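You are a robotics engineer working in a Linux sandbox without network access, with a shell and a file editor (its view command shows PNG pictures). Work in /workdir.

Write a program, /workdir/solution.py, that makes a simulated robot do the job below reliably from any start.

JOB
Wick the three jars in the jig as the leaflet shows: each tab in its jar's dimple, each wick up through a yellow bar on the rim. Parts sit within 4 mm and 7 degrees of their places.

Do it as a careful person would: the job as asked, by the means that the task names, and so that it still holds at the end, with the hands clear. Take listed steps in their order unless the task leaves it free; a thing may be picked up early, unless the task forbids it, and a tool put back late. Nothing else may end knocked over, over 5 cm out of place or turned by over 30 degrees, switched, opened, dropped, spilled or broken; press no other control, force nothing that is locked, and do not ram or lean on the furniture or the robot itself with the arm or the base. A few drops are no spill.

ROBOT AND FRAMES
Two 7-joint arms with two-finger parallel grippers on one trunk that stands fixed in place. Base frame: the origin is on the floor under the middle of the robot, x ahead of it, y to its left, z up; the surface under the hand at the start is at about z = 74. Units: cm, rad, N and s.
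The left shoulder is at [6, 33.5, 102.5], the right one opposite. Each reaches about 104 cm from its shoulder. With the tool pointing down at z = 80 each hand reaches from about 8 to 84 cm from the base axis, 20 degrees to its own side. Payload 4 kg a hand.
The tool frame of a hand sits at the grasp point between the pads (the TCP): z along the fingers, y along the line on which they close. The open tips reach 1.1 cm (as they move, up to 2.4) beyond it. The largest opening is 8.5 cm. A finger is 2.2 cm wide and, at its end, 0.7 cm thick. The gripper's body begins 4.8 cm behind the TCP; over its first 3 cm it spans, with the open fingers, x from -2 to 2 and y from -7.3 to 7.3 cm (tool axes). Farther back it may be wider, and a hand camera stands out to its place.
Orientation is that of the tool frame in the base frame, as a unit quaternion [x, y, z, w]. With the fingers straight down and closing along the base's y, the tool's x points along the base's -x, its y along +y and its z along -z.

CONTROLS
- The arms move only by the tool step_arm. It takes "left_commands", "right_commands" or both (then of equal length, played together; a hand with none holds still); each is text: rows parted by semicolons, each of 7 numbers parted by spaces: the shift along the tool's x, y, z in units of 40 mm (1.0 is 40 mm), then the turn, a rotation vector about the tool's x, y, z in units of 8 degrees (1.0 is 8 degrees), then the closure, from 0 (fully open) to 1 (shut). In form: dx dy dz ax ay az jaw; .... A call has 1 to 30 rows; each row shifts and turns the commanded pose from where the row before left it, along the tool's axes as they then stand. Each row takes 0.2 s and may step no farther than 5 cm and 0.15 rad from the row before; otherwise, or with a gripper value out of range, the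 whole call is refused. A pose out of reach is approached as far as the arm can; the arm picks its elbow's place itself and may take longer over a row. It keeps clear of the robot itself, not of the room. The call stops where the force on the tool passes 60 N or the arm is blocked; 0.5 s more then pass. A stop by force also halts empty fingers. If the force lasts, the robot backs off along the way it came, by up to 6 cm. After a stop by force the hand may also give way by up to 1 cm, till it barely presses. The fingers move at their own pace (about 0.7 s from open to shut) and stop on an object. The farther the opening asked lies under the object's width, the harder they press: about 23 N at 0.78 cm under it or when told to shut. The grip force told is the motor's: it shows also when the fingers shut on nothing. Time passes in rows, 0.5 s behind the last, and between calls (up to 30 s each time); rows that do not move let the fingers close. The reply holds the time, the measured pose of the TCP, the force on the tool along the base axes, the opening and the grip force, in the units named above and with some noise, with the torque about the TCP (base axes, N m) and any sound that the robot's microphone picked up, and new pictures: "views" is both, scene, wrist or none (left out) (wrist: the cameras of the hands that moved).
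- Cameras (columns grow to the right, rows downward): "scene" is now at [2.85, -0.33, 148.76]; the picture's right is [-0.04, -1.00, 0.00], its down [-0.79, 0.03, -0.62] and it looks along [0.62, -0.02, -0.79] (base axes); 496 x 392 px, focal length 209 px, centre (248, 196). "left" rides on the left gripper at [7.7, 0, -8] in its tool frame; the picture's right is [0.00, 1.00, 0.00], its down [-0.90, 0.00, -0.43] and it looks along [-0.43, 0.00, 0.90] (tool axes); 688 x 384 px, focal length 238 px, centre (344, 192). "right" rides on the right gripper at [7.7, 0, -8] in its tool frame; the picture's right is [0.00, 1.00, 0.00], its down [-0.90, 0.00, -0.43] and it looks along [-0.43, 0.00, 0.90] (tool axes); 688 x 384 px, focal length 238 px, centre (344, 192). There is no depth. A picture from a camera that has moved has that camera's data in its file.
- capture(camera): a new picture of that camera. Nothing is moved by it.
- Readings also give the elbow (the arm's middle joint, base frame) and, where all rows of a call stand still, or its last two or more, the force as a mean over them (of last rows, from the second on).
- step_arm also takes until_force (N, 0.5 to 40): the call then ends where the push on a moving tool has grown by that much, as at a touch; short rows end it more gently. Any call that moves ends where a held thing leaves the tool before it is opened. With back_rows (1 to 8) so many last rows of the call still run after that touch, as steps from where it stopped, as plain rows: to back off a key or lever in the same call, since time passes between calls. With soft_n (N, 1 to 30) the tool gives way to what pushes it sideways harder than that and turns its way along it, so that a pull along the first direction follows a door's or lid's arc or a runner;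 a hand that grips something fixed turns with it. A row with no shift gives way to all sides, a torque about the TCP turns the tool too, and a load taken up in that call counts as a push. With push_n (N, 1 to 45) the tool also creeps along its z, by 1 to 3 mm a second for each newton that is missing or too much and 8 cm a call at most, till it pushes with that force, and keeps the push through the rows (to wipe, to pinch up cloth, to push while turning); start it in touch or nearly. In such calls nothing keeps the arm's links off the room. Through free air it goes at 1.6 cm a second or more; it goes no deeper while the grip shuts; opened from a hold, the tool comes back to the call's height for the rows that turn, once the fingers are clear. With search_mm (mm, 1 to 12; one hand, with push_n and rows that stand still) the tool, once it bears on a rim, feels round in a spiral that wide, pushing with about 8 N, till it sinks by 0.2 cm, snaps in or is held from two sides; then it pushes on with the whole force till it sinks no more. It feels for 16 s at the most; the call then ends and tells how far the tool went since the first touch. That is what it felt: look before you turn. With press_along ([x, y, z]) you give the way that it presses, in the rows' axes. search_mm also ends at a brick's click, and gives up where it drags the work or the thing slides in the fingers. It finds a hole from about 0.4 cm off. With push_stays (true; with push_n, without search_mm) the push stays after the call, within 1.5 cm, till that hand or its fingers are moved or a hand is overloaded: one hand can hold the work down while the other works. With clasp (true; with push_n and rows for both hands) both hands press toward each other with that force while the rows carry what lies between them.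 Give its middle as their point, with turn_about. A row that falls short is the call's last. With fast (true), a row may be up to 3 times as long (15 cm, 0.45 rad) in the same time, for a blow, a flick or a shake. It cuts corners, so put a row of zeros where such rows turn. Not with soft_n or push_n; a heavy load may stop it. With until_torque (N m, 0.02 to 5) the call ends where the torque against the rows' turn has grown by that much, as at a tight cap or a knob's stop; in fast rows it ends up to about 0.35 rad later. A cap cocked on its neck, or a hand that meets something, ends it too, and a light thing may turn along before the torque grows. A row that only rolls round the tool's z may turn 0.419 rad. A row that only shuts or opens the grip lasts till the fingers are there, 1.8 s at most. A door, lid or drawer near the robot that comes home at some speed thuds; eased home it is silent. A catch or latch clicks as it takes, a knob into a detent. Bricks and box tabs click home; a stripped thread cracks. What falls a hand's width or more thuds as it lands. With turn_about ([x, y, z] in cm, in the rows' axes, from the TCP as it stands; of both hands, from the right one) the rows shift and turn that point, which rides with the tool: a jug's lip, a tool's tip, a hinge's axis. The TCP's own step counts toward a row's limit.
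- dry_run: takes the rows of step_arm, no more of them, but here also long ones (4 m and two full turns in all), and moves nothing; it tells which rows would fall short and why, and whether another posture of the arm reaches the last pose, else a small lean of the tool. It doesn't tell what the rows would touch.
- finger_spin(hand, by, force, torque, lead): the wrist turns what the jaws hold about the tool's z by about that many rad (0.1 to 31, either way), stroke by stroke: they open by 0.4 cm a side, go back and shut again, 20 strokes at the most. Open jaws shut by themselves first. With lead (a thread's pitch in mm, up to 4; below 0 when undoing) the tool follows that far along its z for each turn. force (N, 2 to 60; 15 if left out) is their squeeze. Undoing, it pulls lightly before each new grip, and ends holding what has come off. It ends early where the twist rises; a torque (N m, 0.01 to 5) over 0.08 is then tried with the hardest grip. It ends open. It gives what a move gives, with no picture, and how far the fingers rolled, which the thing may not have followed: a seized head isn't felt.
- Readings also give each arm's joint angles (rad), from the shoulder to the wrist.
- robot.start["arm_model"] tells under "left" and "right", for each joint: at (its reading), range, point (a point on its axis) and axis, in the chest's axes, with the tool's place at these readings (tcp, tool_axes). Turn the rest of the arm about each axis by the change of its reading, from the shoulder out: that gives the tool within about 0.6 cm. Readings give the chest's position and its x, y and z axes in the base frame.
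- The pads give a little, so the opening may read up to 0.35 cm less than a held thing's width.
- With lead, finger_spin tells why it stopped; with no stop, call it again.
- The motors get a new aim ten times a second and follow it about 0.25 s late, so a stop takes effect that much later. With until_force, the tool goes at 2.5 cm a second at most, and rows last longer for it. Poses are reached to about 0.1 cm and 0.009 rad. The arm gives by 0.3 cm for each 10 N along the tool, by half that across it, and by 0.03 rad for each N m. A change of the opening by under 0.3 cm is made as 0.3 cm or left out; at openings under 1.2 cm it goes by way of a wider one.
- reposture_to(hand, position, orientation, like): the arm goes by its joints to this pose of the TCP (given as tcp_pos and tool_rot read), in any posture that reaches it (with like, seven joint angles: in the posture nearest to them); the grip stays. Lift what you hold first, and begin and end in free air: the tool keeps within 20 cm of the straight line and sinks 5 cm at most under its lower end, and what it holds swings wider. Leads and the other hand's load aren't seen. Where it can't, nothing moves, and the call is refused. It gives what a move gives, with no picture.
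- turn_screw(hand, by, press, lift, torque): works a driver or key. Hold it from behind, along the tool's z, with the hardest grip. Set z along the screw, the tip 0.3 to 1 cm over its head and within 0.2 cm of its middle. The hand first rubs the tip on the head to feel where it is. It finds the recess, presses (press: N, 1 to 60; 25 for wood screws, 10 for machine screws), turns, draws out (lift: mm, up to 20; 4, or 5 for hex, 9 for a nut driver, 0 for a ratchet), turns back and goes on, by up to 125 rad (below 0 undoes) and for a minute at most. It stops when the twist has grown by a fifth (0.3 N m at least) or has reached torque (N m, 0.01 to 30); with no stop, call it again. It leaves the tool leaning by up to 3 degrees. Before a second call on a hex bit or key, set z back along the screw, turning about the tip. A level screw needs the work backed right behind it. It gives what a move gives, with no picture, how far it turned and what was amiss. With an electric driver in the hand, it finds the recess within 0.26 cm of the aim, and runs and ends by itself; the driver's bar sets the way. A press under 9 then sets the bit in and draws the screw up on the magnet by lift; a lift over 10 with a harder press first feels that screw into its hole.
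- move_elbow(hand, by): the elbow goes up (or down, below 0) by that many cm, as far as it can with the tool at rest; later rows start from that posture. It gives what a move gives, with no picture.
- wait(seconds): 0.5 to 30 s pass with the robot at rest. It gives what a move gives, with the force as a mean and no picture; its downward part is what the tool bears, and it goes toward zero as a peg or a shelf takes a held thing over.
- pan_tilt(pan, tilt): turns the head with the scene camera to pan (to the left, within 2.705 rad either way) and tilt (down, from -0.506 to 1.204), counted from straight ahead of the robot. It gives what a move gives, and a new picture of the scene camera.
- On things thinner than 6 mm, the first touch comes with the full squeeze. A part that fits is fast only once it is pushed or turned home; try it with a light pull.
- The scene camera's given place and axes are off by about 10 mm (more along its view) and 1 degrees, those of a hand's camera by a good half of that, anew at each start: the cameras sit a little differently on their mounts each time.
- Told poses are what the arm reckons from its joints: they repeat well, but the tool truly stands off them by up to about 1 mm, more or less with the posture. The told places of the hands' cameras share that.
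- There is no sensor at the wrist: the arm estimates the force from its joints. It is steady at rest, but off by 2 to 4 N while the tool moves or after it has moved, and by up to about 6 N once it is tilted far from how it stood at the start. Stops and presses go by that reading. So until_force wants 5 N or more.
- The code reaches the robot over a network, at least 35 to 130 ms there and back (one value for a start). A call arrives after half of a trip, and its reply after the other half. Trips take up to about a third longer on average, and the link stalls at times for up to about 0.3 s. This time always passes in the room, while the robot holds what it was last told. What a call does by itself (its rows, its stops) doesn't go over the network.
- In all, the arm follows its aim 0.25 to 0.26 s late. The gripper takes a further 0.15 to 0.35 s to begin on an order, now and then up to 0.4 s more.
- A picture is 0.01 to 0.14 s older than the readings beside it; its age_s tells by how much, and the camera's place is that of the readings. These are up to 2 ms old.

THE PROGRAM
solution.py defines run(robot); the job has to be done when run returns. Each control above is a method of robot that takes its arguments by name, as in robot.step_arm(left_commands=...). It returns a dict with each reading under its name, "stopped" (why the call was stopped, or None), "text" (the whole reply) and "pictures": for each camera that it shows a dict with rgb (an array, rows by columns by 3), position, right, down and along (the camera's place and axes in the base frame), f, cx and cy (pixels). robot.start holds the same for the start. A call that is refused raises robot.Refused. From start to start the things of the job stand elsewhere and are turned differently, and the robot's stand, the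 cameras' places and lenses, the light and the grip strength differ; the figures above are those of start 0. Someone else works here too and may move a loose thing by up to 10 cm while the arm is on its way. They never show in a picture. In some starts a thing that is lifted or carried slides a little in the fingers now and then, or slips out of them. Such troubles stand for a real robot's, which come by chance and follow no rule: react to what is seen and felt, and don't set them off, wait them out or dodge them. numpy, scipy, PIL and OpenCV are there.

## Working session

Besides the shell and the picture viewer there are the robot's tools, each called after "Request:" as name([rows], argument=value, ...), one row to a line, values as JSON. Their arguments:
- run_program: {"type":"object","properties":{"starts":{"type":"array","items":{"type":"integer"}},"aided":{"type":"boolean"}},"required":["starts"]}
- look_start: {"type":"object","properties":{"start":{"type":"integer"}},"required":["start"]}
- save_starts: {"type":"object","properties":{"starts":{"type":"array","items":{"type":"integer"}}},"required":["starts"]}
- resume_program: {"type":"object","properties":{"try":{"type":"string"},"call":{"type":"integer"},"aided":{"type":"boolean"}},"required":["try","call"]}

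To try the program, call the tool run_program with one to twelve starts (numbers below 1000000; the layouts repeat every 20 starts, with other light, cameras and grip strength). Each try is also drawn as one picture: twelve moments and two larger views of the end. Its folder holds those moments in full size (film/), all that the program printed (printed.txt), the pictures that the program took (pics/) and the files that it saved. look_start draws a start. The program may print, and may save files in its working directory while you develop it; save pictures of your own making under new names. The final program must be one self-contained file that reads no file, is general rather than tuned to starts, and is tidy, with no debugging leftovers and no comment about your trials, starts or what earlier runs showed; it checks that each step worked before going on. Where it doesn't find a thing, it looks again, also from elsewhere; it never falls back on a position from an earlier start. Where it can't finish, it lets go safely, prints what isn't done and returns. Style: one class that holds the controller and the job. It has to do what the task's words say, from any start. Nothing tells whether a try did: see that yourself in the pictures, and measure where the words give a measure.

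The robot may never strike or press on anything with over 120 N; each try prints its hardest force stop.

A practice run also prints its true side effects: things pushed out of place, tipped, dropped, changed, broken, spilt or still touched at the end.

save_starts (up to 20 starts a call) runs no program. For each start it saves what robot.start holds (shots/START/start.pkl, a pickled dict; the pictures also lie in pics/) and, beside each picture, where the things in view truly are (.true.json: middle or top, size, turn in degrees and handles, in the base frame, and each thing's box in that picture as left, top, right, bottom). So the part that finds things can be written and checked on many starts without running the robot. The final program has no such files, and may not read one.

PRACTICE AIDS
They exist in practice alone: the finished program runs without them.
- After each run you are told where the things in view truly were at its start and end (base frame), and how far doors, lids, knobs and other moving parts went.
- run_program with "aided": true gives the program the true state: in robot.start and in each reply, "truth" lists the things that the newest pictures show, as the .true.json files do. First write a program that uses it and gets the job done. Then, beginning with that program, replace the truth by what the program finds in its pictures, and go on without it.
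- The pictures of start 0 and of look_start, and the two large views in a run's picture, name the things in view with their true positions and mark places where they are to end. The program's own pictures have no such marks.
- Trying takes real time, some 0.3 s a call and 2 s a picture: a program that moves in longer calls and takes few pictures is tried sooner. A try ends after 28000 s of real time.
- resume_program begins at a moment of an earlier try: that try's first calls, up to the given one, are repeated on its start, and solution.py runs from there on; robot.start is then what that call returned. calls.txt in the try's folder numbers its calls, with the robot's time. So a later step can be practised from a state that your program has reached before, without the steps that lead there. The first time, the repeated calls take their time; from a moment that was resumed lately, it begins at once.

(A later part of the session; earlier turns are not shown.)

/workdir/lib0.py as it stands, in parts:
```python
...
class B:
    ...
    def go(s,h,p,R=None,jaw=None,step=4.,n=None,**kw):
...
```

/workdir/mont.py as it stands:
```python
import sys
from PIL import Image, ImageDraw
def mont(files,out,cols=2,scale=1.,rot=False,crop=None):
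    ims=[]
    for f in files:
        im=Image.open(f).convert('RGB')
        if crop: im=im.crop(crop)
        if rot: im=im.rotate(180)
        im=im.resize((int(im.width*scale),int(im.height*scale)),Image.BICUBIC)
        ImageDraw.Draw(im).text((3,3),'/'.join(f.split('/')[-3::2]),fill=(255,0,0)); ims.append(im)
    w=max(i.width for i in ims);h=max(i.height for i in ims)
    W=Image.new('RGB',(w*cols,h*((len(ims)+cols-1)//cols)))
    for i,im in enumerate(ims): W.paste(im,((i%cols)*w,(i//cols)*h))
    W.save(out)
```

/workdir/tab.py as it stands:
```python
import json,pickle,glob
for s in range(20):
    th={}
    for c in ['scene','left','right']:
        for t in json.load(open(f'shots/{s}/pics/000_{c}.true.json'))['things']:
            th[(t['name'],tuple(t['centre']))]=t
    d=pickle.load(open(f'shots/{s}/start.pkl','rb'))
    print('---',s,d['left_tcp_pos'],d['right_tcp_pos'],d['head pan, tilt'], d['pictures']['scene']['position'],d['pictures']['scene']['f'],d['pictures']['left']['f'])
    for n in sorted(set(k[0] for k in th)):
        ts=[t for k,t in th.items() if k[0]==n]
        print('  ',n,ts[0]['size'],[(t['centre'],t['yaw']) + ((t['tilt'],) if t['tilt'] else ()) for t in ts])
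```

View /workdir/pics/a.png

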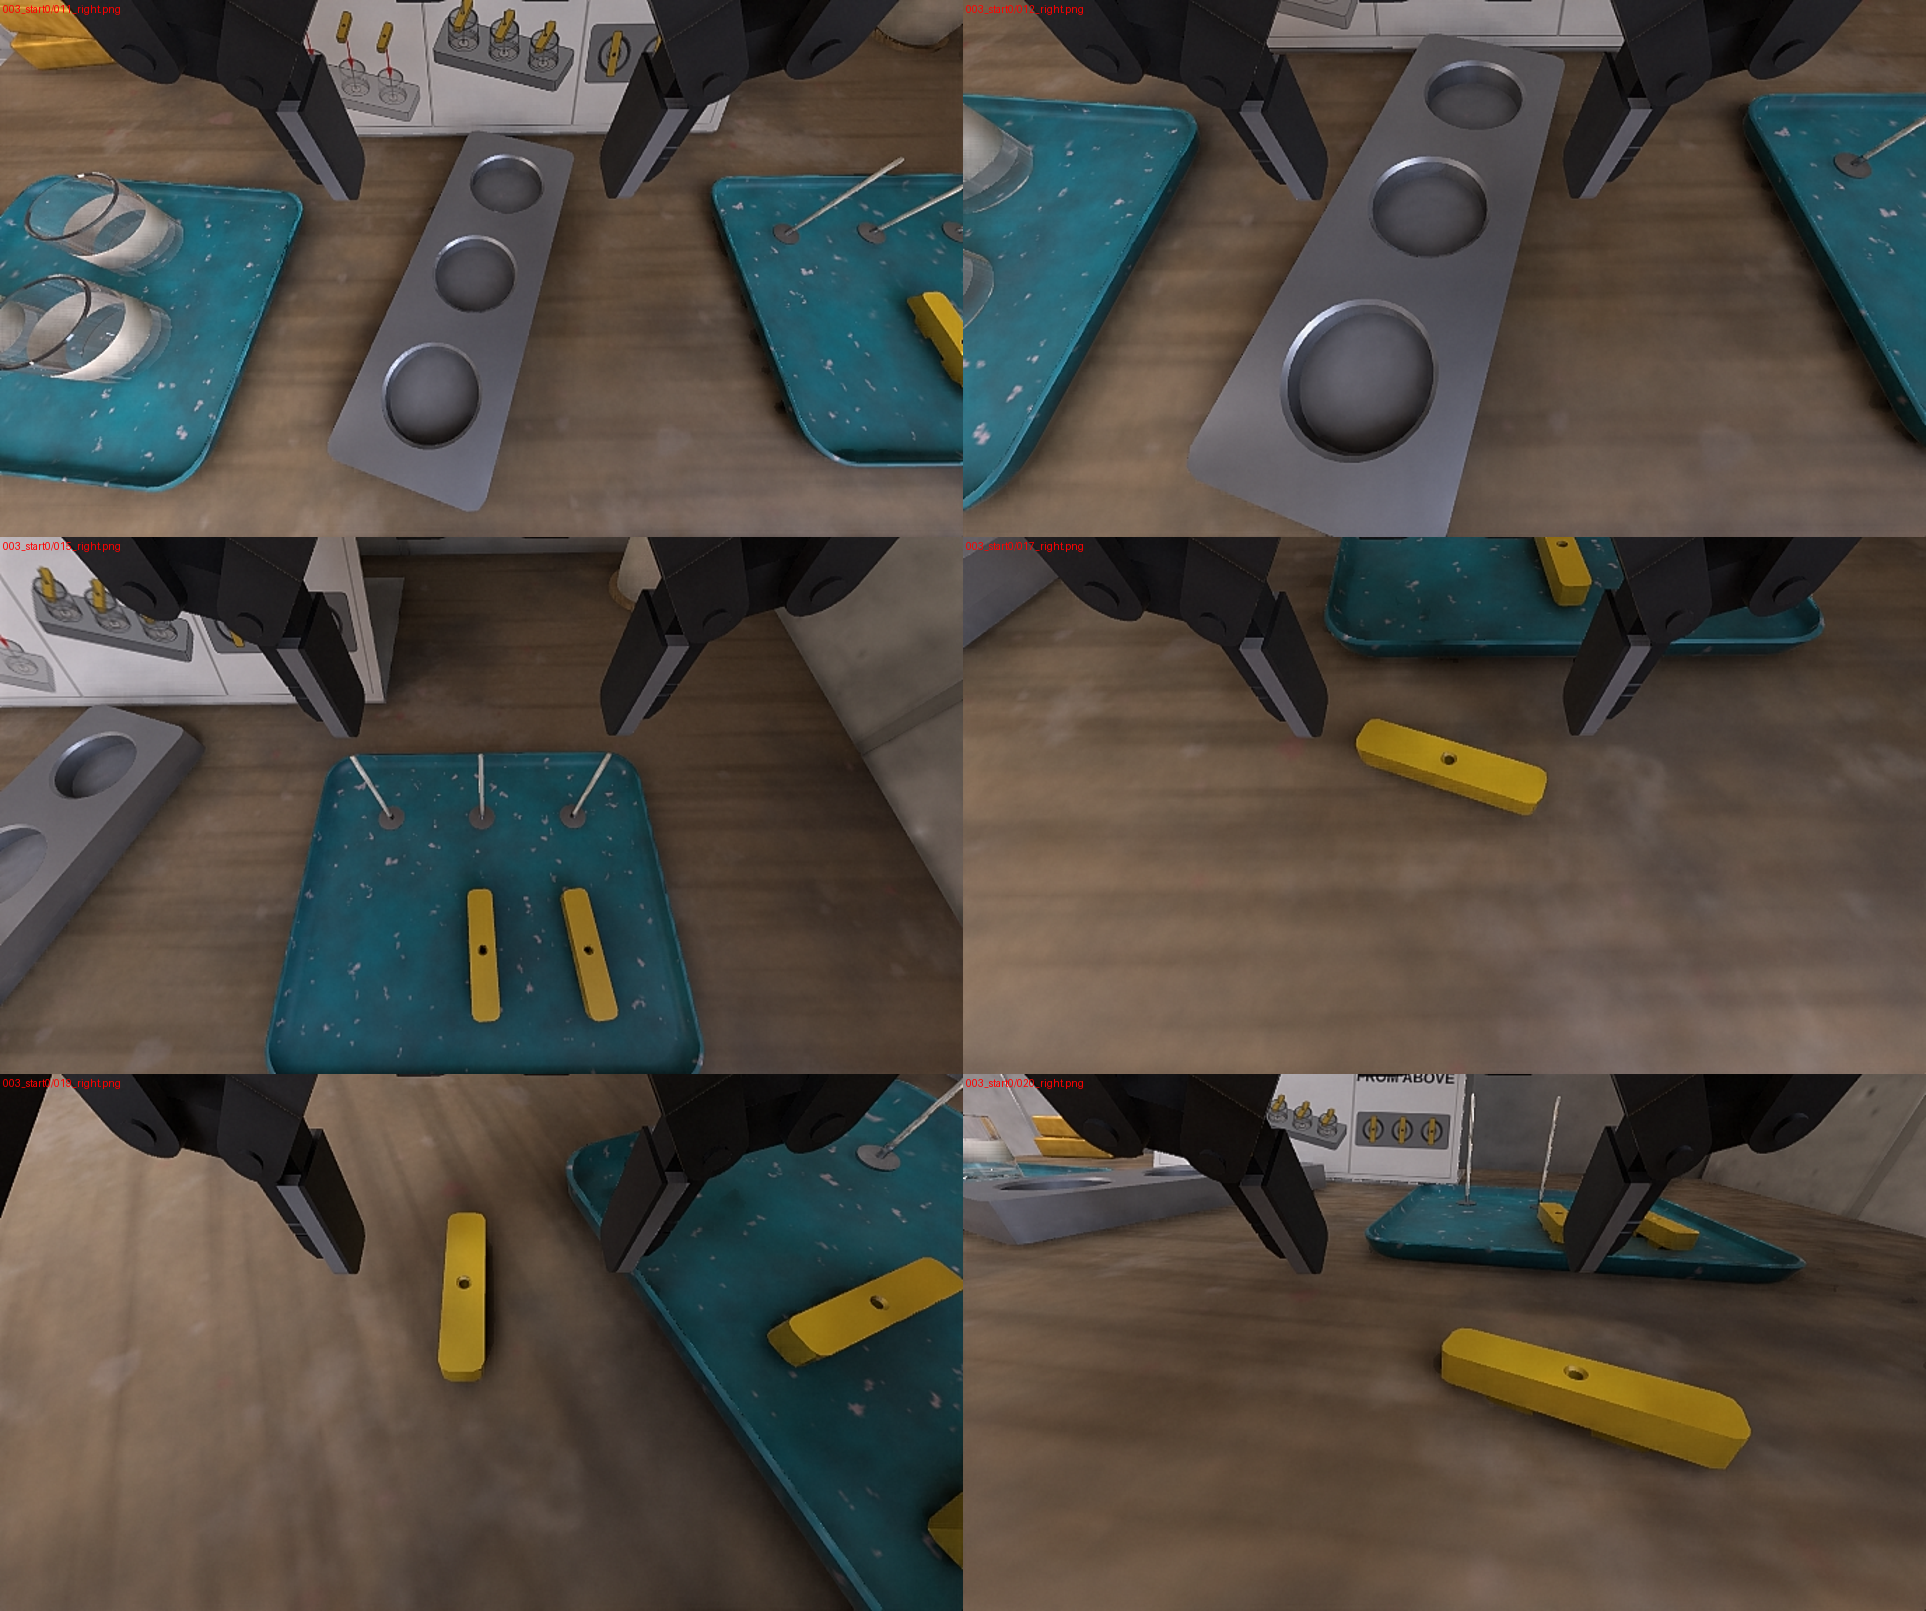

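View /workdir/pics/b.png

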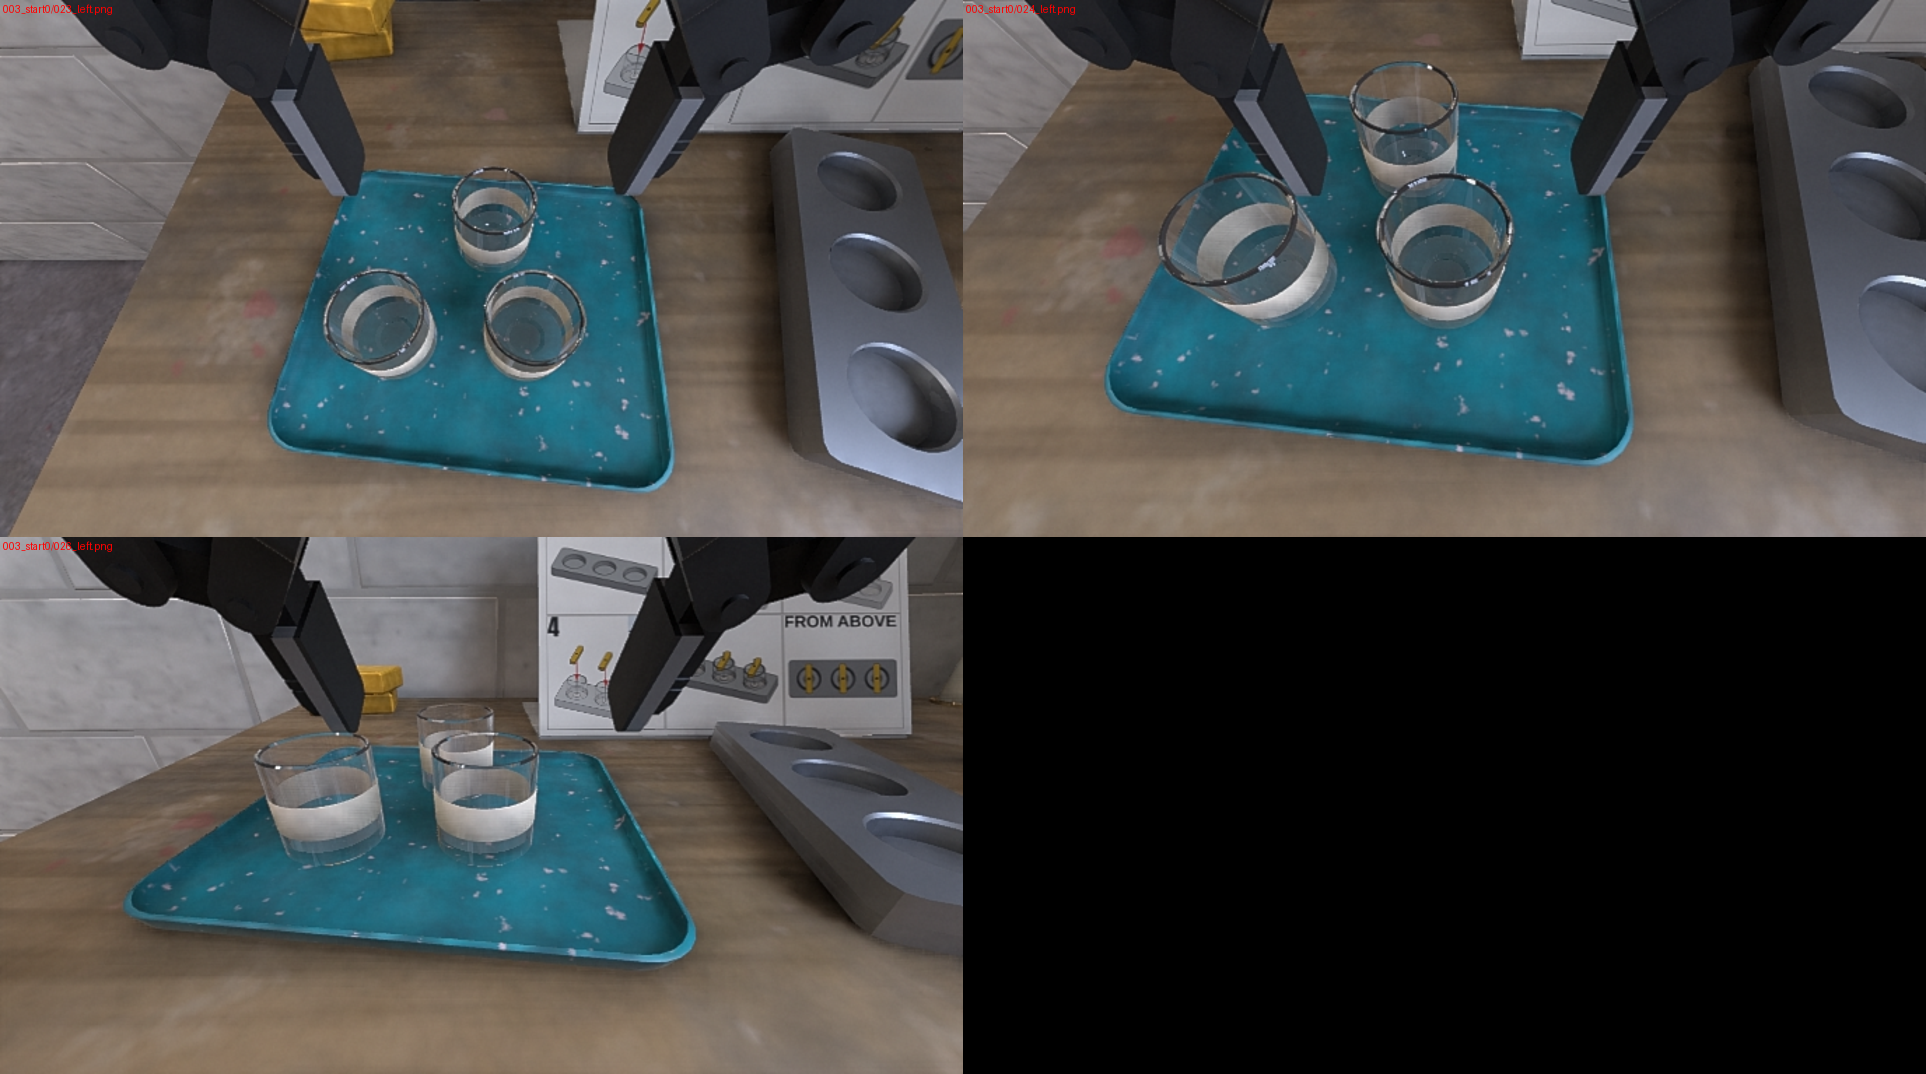

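```bash
cd /workdir
python3 - <<'E'
import json,pickle,numpy as np,cv2
from PIL import Image
def ortho(p,z,x0,x1,y0,y1,res):
    X,Y=np.meshgrid(np.arange(x1,x0,-res),np.arange(y1,y0,-res),indexing='ij')
    D=np.stack([X,Y,np.full_like(X,z)],-1)-p['position']
    w=D@p['along']; u=p['cx']+p['f']*(D@p['right'])/w; v=p['cy']+p['f']*(D@p['down'])/w
    u[w<0]=-1
    return cv2.remap(p['rgb'],(u-.5).astype('f4'),(v-.5).astype('f4'),cv2.INTER_LINEAR)
ims=[]
for s in range(20):
    d=pickle.load(open(f'shots/{s}/start.pkl','rb'))
    th=json.load(open(f'shots/{s}/pics/000_scene.true.json'))['things']
    j=[t for t in th if t['name']=='jar jig'][0]; a=np.radians(j['yaw']); c=np.array(j['centre'][:2])
    P=[c+k*8.5*np.array([np.cos(a),np.sin(a)]) for k in (-1,0,1)]
    print(s,'L',[round(float(np.hypot(*(p-[6,33.5]))),1) for p in P],'R',[round(float(np.hypot(*(p-[6,-33.5]))),1) for p in P],d['left_elbow'],d['right_elbow'],d['right_joint angles'])
    if s in (0,17,1,8):
        im=ortho(d['pictures']['scene'],74,0,120,-90,90,.25).copy()
        for y in range(-80,90,20): cv2.line(im,(int((90-y)*4),0),(int((90-y)*4),480),(255,0,0),1); cv2.putText(im,str(y),(int((90-y)*4),12),0,.4,(255,255,0))
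        for x in range(20,120,20): cv2.line(im,(0,(120-x)*4),(720,(120-x)*4),(255,0,0),1)
        ims.append(im)
Image.fromarray(np.vstack([np.hstack(ims[:2]),np.hstack(ims[2:])])).save('pics/a.png')
E
```

```text
0 L [75.1, 66.8, 58.5] R [73.3, 67.4, 62.1] [27.59, 33.19, 138.61] [17.19, -41.69, 142.1] [-0.592, 0.358, -1.281, 1.545, 0.346, 1.492, 2.443]
1 L [62.1, 70.6, 79.1] R [57.3, 61.2, 65.9] [32.21, 24.3, 134.3] [25.0, -19.7, 137.6] [0.654, 0.567, 1.363, 1.614, -0.562, 1.422, -2.377]
2 L [64.5, 67.5, 71.3] R [59.8, 68.2, 76.7] [30.01, 28.11, 136.7] [23.59, -47.28, 137.99] [-0.637, 0.581, -1.353, 1.471, 0.569, 1.534, 2.445]
3 L [67.8, 65.4, 64.0] R [76.3, 68.2, 60.1] [24.9, 35.68, 140.0] [25.3, -48.89, 136.39] [-0.648, 0.649, -1.401, 1.546, 0.642, 1.487, 2.37]
4 L [46.6, 53.6, 60.9] R [59.5, 66.3, 73.5] [27.38, 35.81, 138.61] [26.11, -40.61, 138.7] [-0.323, 0.548, -0.967, 1.456, 0.454, 1.374, 2.478]
5 L [67.9, 60.5, 53.5] R [72.4, 65.1, 58.1] [18.88, 30.7, 142.49] [20.49, -47.72, 139.19] [-0.742, 0.525, -1.389, 1.449, 0.515, 1.583, 2.531]
6 L [57.2, 59.8, 63.5] R [55.2, 63.7, 72.2] [28.61, 32.71, 137.9] [24.31, -46.28, 138.01] [-0.585, 0.581, -1.234, 1.562, 0.555, 1.395, 2.447]
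7 L [47.3, 55.7, 64.1] R [64.1, 68.4, 73.5] [15.19, 33.8, 143.48] [25.4, -38.4, 139.39] [-0.232, 0.51, -0.864, 1.358, 0.384, 1.443, 2.527]
8 L [59.3, 53.6, 48.6] R [72.5, 64.4, 56.3] [23.5, 40.59, 140.02] [22.88, -45.71, 138.9] [-0.597, 0.539, -1.285, 1.414, 0.517, 1.56, 2.492]
9 L [57.9, 64.2, 70.9] R [56.9, 64.6, 72.5] [16.4, 34.39, 143.2] [24.7, -40.79, 139.4] [-0.356, 0.515, -0.951, 1.473, 0.422, 1.368, 2.522]
10 L [58.2, 66.7, 75.2] R [68.3, 73.2, 78.7] [22.5, 36.19, 141.11] [22.5, -43.4, 139.78] [-0.515, 0.496, -1.129, 1.426, 0.447, 1.496, 2.543]
11 L [68.7, 61.8, 55.4] R [81.6, 73.5, 65.6] [24.4, 37.9, 140.01] [17.93, -41.58, 141.89] [-0.559, 0.37, -1.267, 1.532, 0.353, 1.497, 2.426]
12 L [55.8, 64.3, 72.7] R [54.0, 57.7, 62.3] [28.39, 33.2, 138.11] [24.7, -21.5, 138.38] [0.592, 0.534, 1.026, 1.482, -0.459, 1.382, -2.683]
13 L [73.2, 66.9, 61.3] R [75.8, 67.5, 59.3] [27.69, 35.5, 138.51] [20.61, -42.8, 140.7] [-0.546, 0.443, -0.99, 1.611, 0.382, 1.293, 2.635]
14 L [55.5, 59.2, 63.8] R [49.5, 57.9, 66.3] [28.89, 26.7, 137.19] [25.4, -45.29, 137.82] [-0.524, 0.59, -1.187, 1.548, 0.553, 1.379, 2.431]
15 L [55.4, 63.1, 70.9] R [52.4, 58.3, 64.8] [18.4, 32.3, 142.69] [22.99, -24.68, 140.1] [0.496, 0.454, 0.902, 1.587, -0.367, 1.279, -2.677]
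16 L [52.6, 59.7, 67.1] R [64.2, 62.4, 61.8] [21.8, 33.69, 141.51] [22.52, -48.39, 138.0] [-0.707, 0.579, -1.407, 1.491, 0.572, 1.546, 2.459]
17 L [55.3, 60.5, 66.5] R [66.3, 74.7, 83.1] [23.89, 36.31, 140.4] [27.7, -35.3, 138.5] [-0.075, 0.555, -0.719, 1.368, 0.363, 1.347, 2.494]
18 L [72.2, 64.0, 55.9] R [72.6, 66.4, 60.8] [18.81, 32.0, 142.5] [24.1, -42.62, 139.19] [-0.445, 0.522, -1.031, 1.52, 0.452, 1.356, 2.515]
19 L [59.4, 65.6, 72.2] R [47.6, 55.1, 62.9] [21.49, 27.69, 141.2] [22.31, -25.39, 140.52] [0.482, 0.429, 0.956, 1.658, -0.37, 1.248, -2.588]
```

View /workdir/pics/a.png

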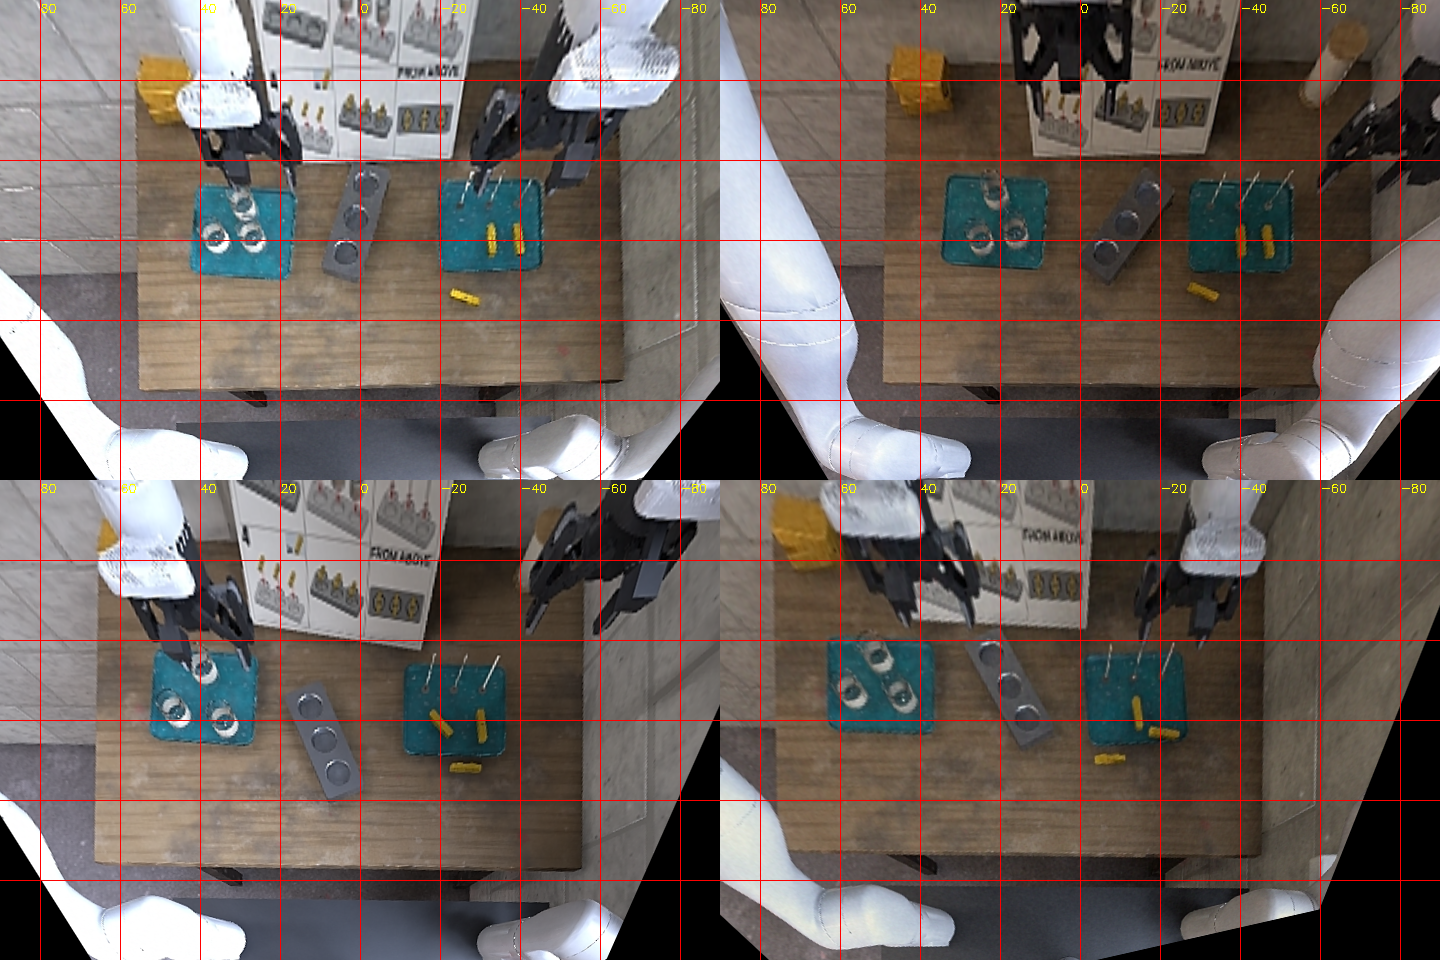

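```bash
cd /workdir
cat >> lib0.py <<'E'
def T(psi,th):
    p,t=np.radians([psi,th])
    z=np.array([np.sin(t)*np.cos(p),np.sin(t)*np.sin(p),-np.cos(t)]); x=np.array([np.cos(t)*np.cos(p),np.cos(t)*np.sin(p),np.sin(t)])
    return np.stack([x,np.cross(z,x),z],1)
def J(gap): return 1-gap/8.5
def tr(b,name):
    return [(t['centre'],t['yaw'],t['tilt']) for t in b.last.get('truth',[]) if t['name']==name]
E
cat lib0.py > solution.py; cat >> solution.py <<'E'
def run(robot):
    b=B(robot); print(type(robot.start['truth']), str(robot.start['truth'])[:300])
    W=dict(views='wrist')
    def still(h,jaw=None,n=1,**kw):
        if jaw is not None: b.jaw[h]=jaw
        b.last=robot.step_arm(**{h+'_commands':';'.join(['0 0 0 0 0 0 %f'%b.jaw[h]]*n)},**kw)
        print(' still',h,b.last['time'],b.last[h+'_tcp_pos'],b.last[h+'_tool_rot'],b.last[h+'_finger_gap'],b.last[h+'_grasp_force'],b.last[h+'_ft_force'],b.last['stopped'])
    b.go('right',[45,-30,100],T(90,0)); b.go('right',[50,-30,100],T(0,25),**W)
    for k in range(3): still('right')
    b.go('left',[50,25,100],T(90,0)); b.go('left',[55,25,92],T(0,25),**W)
    a=np.radians(-18); P=np.array([64.1,0.6])
    b.go('left',[59.8,25.3,86],T(0,25),**W)
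    b.go('left',[59.8,25.3,79],T(0,25),step=2,**W)
    still('left',J(4.8),**W)
    b.go('left',[59.8,25.3,85],step=2,**W); print(b.last['truth'])
    b.go('left',[*P,85],T(-18,25),**W)
    b.go('left',[*P,82],step=2)
    b.go('left',[*P,78],step=.5,until_force=6,**W); print(b.last['text'])
    still('left',J(7),**W)
    b.go('left',[*P,92],**W)
    b.go('left',[50,30,98],T(0,25))
    # wick
    b.go('right',[68.3,-25,89],T(0,25),jaw=J(3),**W)
    b.go('right',[67.6,-25,83],step=2,**W)
    still('right',1.,**W)
    b.go('right',[67.6,-25,91],step=2,**W)
    Q=P-0.7*np.array([np.cos(a),np.sin(a)])
    b.go('right',[*Q,91],T(-18,25),**W)
    b.go('right',[*Q,86],step=2,**W)
    b.go('right',[*Q,83],step=.3,until_force=5,**W); print(b.last['text'])
    still('right',J(2),**W)
    b.go('right',[*Q,92],step=2,**W)
    print(b.last['truth'])
    # bar
    b.go('right',[58.8,-32,92],T(30,25),jaw=0.)
    b.go('right',[58.8,-32,84],T(93,25),**W)
    b.go('right',[58.8,-32.3,76.55],T(93,25),step=1.5,**W)
    still('right',J(6.6),**W)
    b.go('right',[58.8,-32.3,90],step=2,**W)
    b.go('right',[52,-5,100],T(20,25),**W)
    b.go('right',[52,0,100],T(30,75),**W)
    b.go('left',[55,14,97],T(-90,25),**W)
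    b.go('left',[55,14,92],T(-90,60),**W)
    print(b.last['truth'])
E
```

```text
(no output)
```

Request:
run_program(starts=[0], aided=true)

```text
start 0: the program ran to its end; ended at 67 s after 36 calls; force stops 0; side effects: none; picture: runs/004_start0/film.png
truly, at the start (base frame, cm): jar jig middle [64.1, 0.6, 75.3], turned 162.0 degrees; candle jar middle [59.8, 25.3, 77.3], turned 175.0 degrees; tabbed wick middle [68.3, -25.0, 78.7], turned -90.0 degrees; centring bar middle [45.2, -25.6, 74.7], turned -111.0 degrees; candle jar middle [59.9, 34.3, 77.3], turned -96.0 degrees; tabbed wick middle [68.3, -32.0, 78.7], turned -90.0 degrees; centring bar middle [58.8, -32.0, 75.1], turned 3.0 degrees; candle jar middle [67.7, 27.5, 77.3], turned -96.0 degrees; tabbed wick middle [68.3, -39.0, 78.7], turned -90.0 degrees; centring bar middle [58.8, -38.5, 75.1], turned 7.0 degrees; jar tray middle [62.8, 28.5, 74.6], turned -96.0 degrees; wick tray middle [62.8, -32.0, 74.6], turned -90.0 degrees; wicking leaflet middle [89.8, -2.0, 87.3], turned -90.0 degrees
truly, at the end (base frame, cm): jar jig middle [64.1, 0.6, 75.3], turned 162.0 degrees; candle jar middle [59.8, 25.3, 77.3], turned 175.0 degrees; tabbed wick middle [64.0, 0.7, 79.5], turned -108.0 degrees; centring bar middle [45.2, -25.6, 74.7], turned -111.0 degrees; candle jar middle [59.9, 34.3, 77.3], turned -96.0 degrees; tabbed wick middle [68.3, -32.0, 78.7], turned -90.0 degrees; centring bar middle [58.8, -32.0, 75.1], turned 3.0 degrees; candle jar middle [67.7, 27.5, 77.3], turned -96.0 degrees; tabbed wick middle [68.3, -39.0, 78.7], turned -90.0 degrees; centring bar middle [58.8, -38.5, 75.1], turned 7.0 degrees; jar tray middle [62.8, 28.5, 74.6], turned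 -96.0 degrees; wicking leaflet middle [89.8, -2.0, 87.3], turned -90.0 degrees; wick tray middle [62.8, -32.0, 74.6], turned -90.0 degrees
, -0.093] 6.66 0.1 [1.9, -0.6, 1.9] None
right t 52.6 err [0.01 0.   0.1 ] [-0.18 -0.13 -0.04] F [0.3, -1.2, 0.1] gap 6.66 0.0 None [-0.841, 0.899, -1.148, 1.628, 0.586, 0.867, 0.846]
right t 55.6 err [ 0.01 -0.08 -0.1 ] [0.01 0.15 0.06] F [-1.0, -0.2, 1.9] gap 6.66 0.1 None [0.321, 0.347, -0.38, 1.719, 0.393, 0.712, -0.553]
right t 60.3 err [-0.06  0.05  0.06] [-0.07 -0.04  0.18] F [0.8, 2.9, 2.8] gap 6.66 0.1 None [1.206, 0.588, 0.651, 2.445, -0.017, -1.077, -0.351]
left t 64.9 err [ 0.02 -0.02 -0.03] [-0.07 -0.1  -0.06] F [-2.4, -1.5, -0.4] gap 7.04 0.1 None [-0.534, 1.096, -1.597, 1.473, 0.846, 1.283, 0.639]
left t 66.8 err [0.01 0.05 0.06] [-0.27 -0.02  0.29] F [-0.4, -2.9, -1.2] gap 7.04 0.1 None [-0.799, 1.606, -1.733, 1.648, 0.826, 0.976, 0.909]
[{'name': 'jar jig', 'centre': [64.1, 0.6, 75.3], 'size': [27.0, 9.5, 2.6], 'yaw': 162.0, 'tilt': 0, 'foot_top_z': [74.0, 76.6]}, {'name': 'candle jar', 'centre': [59.8, 25.3, 77.3], 'size': [5.6, 5.6, 5.8], 'yaw': 175.0, 'tilt': 0, 'foot_top_z': [74.4, 80.2]}, {'name': 'tabbed wick', 'centre': [64.0, 0.7, 79.5], 'size': [2.0, 2.0, 8.6], 'yaw': -108.0, 'tilt': 0, 'foot_top_z': [75.2, 83.9]}, {'name': 'centring bar', 'centre': [45.2, -25.6, 74.7], 'size': [7.4, 1.6, 1.5], 'yaw': -111.0, 'tilt': 0, 'foot_top_z': [74.0, 75.5]}, {'name': 'candle jar', 'centre': [59.9, 34.3, 77.3], 'size': [5.6, 5.6, 5.8], 'yaw': -96.0, 'tilt': 0, 'foot_top_z': [74.4, 80.2]}, {'name': 'tabbed wick', 'centre': [68.3, -32.0, 78.7], 'size': [2.0, 2.0, 8.6], 'yaw': -90.0, 'tilt': 0, 'foot_top_z': [74.4, 83.0]}, {'name': 'centring bar', 'centre': [58.8, -32.0, 75.1], 'size': [7.4, 1.6, 1.5], 'yaw': 3.0, 'tilt':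 0, 'foot_top_z': [74.4, 75.9]}, {'name': 'candle jar', 'centre': [67.7, 27.5, 77.3], 'size': [5.6, 5.6, 5.8], 'yaw': -96.0, 'tilt': 0, 'foot_top_z': [74.4, 80.2]}, {'name': 'tabbed wick', 'centre': [68.3, -39.0, 78.7], 'size': [2.0, 2.0, 8.6], 'yaw': -90.0, 'tilt': 0, 'foot_top_z': [74.4, 83.0]}, {'name': 'centring bar', 'centre': [58.8, -38.5, 75.1], 'size': [7.4, 1.6, 1.5], 'yaw': 7.0, 'tilt': 0, 'foot_top_z': [74.4, 75.9]}, {'name': 'jar tray', 'centre': [62.8, 28.5, 74.6], 'size': [25.0, 22.0, 1.3], 'yaw': -96.0, 'tilt': 0, 'foot_top_z': [74.0, 75.3]}, {'name': 'wicking leaflet', 'centre': [89.8, -2.0, 87.3], 'size': [42.0, 19.3, 26.5], 'yaw': -90.0, 'tilt': 0, 'foot_top_z': [74.0, 100.5]}, {'name': 'wick tray', 'centre': [62.8, -32.0, 74.6], 'size': [25.0, 22.0, 1.3], 'yaw': -90.0, 'tilt': 0, 'foot_top_z': [74.0, 75.3]}]
```

```bash
cd /workdir; grep -E "^(left t|right t| still)" runs/004_start0/printed.txt | cut -c1-190; ls runs/004_start0/pics/*.png | xargs -n1 basename | tr '\n' ' '; python3 -c "
from mont import *
import glob
f=sorted(glob.glob('runs/004_start0/pics/*.png'))[3:]
mont(f[:12],'pics/a.png',3,.9)
mont(f[12:],'pics/b.png',3,.9)
"
```

```text
right t 3.0 err [-0.04  0.02 -0.06] [0.   0.16 0.  ] F [-2.0, 0.2, 1.7] gap 8.51 0.0 None [-0.508, 0.342, -0.778, 1.71, 0.255, 1.196, 1.236]
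right t 6.1 err [0.05 0.   0.09] [ 0.3  -0.18 -0.29] F [-1.1, -2.3, 0.4] gap 8.51 0.0 None [-0.328, 0.122, -0.464, 2.005, 0.187, 0.597, -0.258]
 still right 6.9 [50.03, -30.02, 100.07] [0.976, -0.002, 0.218, -0.001] 8.51 0.1 [-0.7, -2.5, 0.1] None
 still right 7.7 [50.04, -30.02, 100.07] [0.976, -0.002, 0.218, -0.001] 8.51 0.1 [-0.9, -2.6, 0.1] None
 still right 8.5 [50.04, -30.02, 100.07] [0.976, -0.002, 0.218, -0.001] 8.51 0.0 [-0.9, -2.6, 0.0] None
left t 11.4 err [ 0.51 -2.32 -0.27] [-0.24 -0.08 21.6 ] F [-0.3, -0.7, 1.3] gap 8.51 0.0 None [-0.38, 1.267, -2.054, 1.503, 1.264, 2.047, 3.063]
left t 12.2 err [-4.53 -2.33  7.71] [-24.42  16.51 109.54] F [0.1, -0.4, 1.3] gap 8.51 0.1 None [-0.38, 1.265, -2.051, 1.503, 1.262, 2.047, 3.061]
left t 13.0 err [-9.46 -2.63 13.61] [-24.84  16.32 108.91] F [0.3, -0.7, 1.4] gap 8.51 0.0 None [-0.384, 1.267, -2.054, 1.518, 1.265, 2.042, 3.061]
left t 13.9 err [-9.46 -2.73 20.47] [-24.34  15.99 108.56] F [0.3, 0.3, 1.4] gap 8.51 0.0 None [-0.379, 1.267, -2.049, 1.518, 1.267, 2.044, 3.065]
 still left 15.3 [50.33, 22.58, 99.47] [0.569, 0.823, 0.004, 0.003] 4.83 0.0 [0.3, 0.2, 1.4] None
left t 16.1 err [-9.03 -2.57 13.5 ] [0.07 0.09 0.  ] F [-0.5, -0.8, 1.5] gap 4.83 0.1 None [-0.377, 1.297, -2.056, 1.525, 1.295, 2.051, 3.068]
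left t 16.9 err [-13.33  21.98  13.41] [-23.4   20.72 125.98] F [-0.6, -0.7, 0.6] gap 4.83 0.0 None [-0.377, 1.297, -2.054, 1.536, 1.3, 2.044, 3.061]
left t 18.6 err [-9.77 15.91 11.73] [0.1  0.35 0.51] F [-2.6, 0.7, 1.6] gap 4.83 0.0 None [-0.206, 1.412, -2.033, 1.428, 1.48, 2.049, 3.063]
left t 22.6 err [-7.79 11.91 11.85] [ 0.08 -0.48  0.98] F [-1.9, -0.3, 1.7] gap 4.83 0.1 None [-0.101, 1.506, -2.046, 1.365, 1.627, 2.049, 3.065]
 still left 23.8 [56.29, 12.51, 89.86] [0.558, 0.83, 0.008, 0.006] 7.04 0.0 [-2.0, 0.0, 1.5] None
left t 24.6 err [-7.46 10.88 -1.92] [-0.1  -0.35  0.51] F [-1.7, -0.7, 1.3] gap 7.04 0.1 None [-0.077, 1.503, -2.049, 1.342, 1.644, 2.049, 3.058]
left t 25.4 err [  6.64 -18.52  -7.92] [-25.83  15.12 110.23] F [-1.6, -0.6, 1.3] gap 7.04 0.0 None [-0.077, 1.503, -2.049, 1.344, 1.644, 2.049, 3.058]
right t 28.0 err [-0.08 -0.12 -0.03] [-0.31  0.04 -0.19] F [-1.6, -0.4, 1.2] gap 3.01 0.0 None [-0.002, 0.656, -0.26, 1.587, 0.478, 0.529, -0.541]
right t 30.2 err [ 0.01  0.19 -0.09] [0.01 0.   0.47] F [-1.1, -1.0, 0.6] gap 3.01 0.1 None [0.061, 0.735, -0.166, 1.663, 0.525, 0.363, -0.613]
 still right 31.6 [67.61, -24.82, 82.91] [0.976, 0.003, 0.216, 0.002] 0.29 17.3 [-1.1, -0.9, 0.7] None
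right t 33.2 err [0.05 0.02 0.12] [-0.    0.14 -0.  ] F [-0.5, -1.7, 1.8] gap 0.29 17.5 None [-0.03, 0.621, -0.304, 1.58, 0.475, 0.578, -0.527]
right t 35.2 err [ 0.28 -1.04 -0.02] [0.24 0.07 0.49] F [0.0, -2.3, -1.1] gap 0.29 17.3 None [0.648, 0.787, -0.059, 1.216, 0.499, 0.949, -1.248]
right t 36.4 err [ 0.02 -0.06  0.08] [0.79 0.13 0.29] F [-0.2, -2.4, 3.8] gap 0.29 17.5 None [0.667, 0.846, -0.038, 1.265, 0.513, 0.84, -1.304]
right t 38.1 err [-0.05  0.01  2.22] [0.1  0.1  0.13] F [-0.6, 0.5, 1.4] gap 0.29 17.9 stopped in row 5 (right hand): the force on the tool changed by as much as was asked (hand on the other
 still right 39.5 [63.39, 0.81, 85.25] [0.966, -0.147, 0.21, 0.023] 1.98 0.1 [-0.6, 0.6, 1.7] None
right t 41.6 err [-0.02 -0.07 -0.03] [ 0.02  0.11 -0.  ] F [0.2, 0.3, 0.5] gap 1.98 0.1 None [0.541, 0.799, -0.293, 1.19, 0.668, 1.025, -1.342]
right t 44.8 err [ 0.1   0.11 -0.06] [-0.12 -0.26 -0.24] F [1.3, -0.9, 1.7] gap 8.51 0.1 None [-0.768, 0.661, -0.988, 1.819, 0.621, 0.585, 0.058]
right t 47.4 err [0.22 0.21 5.15] [ -0.87  -1.79 -32.52] F [1.5, 1.0, 1.2] gap 8.51 0.0 stopped in row 6 (right hand): the arm was blocked (upper arm on something outside); the commanded pos
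right t 49.4 err [ 0.43  0.58 10.79] [ -1.72  -2.97 -24.86] F [1.6, -0.5, 2.4] gap 8.51 0.0 stopped in row 4 (right hand): the arm was blocked (upper arm on something outside); the commanded
 still right 51.6 [59.2, -31.82, 87.36] [0.807, 0.553, 0.186, -0.093] 6.66 0.1 [1.9, -0.6, 1.9] None
right t 52.6 err [0.01 0.   0.1 ] [-0.18 -0.13 -0.04] F [0.3, -1.2, 0.1] gap 6.66 0.0 None [-0.841, 0.899, -1.148, 1.628, 0.586, 0.867, 0.846]
right t 55.6 err [ 0.01 -0.08 -0.1 ] [0.01 0.15 0.06] F [-1.0, -0.2, 1.9] gap 6.66 0.1 None [0.321, 0.347, -0.38, 1.719, 0.393, 0.712, -0.553]
right t 60.3 err [-0.06  0.05  0.06] [-0.07 -0.04  0.18] F [0.8, 2.9, 2.8] gap 6.66 0.1 None [1.206, 0.588, 0.651, 2.445, -0.017, -1.077, -0.351]
left t 64.9 err [ 0.02 -0.02 -0.03] [-0.07 -0.1  -0.06] F [-2.4, -1.5, -0.4] gap 7.04 0.1 None [-0.534, 1.096, -1.597, 1.473, 0.846, 1.283, 0.639]
left t 66.8 err [0.01 0.05 0.06] [-0.27 -0.02  0.29] F [-0.4, -2.9, -1.2] gap 7.04 0.1 None [-0.799, 1.606, -1.733, 1.648, 0.826, 0.976, 0.909]
000_left.png 000_right.png 000_scene.png 002_right.png 009_left.png 010_left.png 011_left.png 012_left.png 013_left.png 014_left.png 017_left.png 018_left.png 020_left.png 021_left.png 023_right.png 025_right.png 026_right.png 027_right.png 029_right.png 030_right.png 031_right.png 032_right.png 034_right.png 037_right.png 038_right.png 039_right.png 041_right.png 042_right.png 043_right.png 045_left.png 046_left.png 
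```

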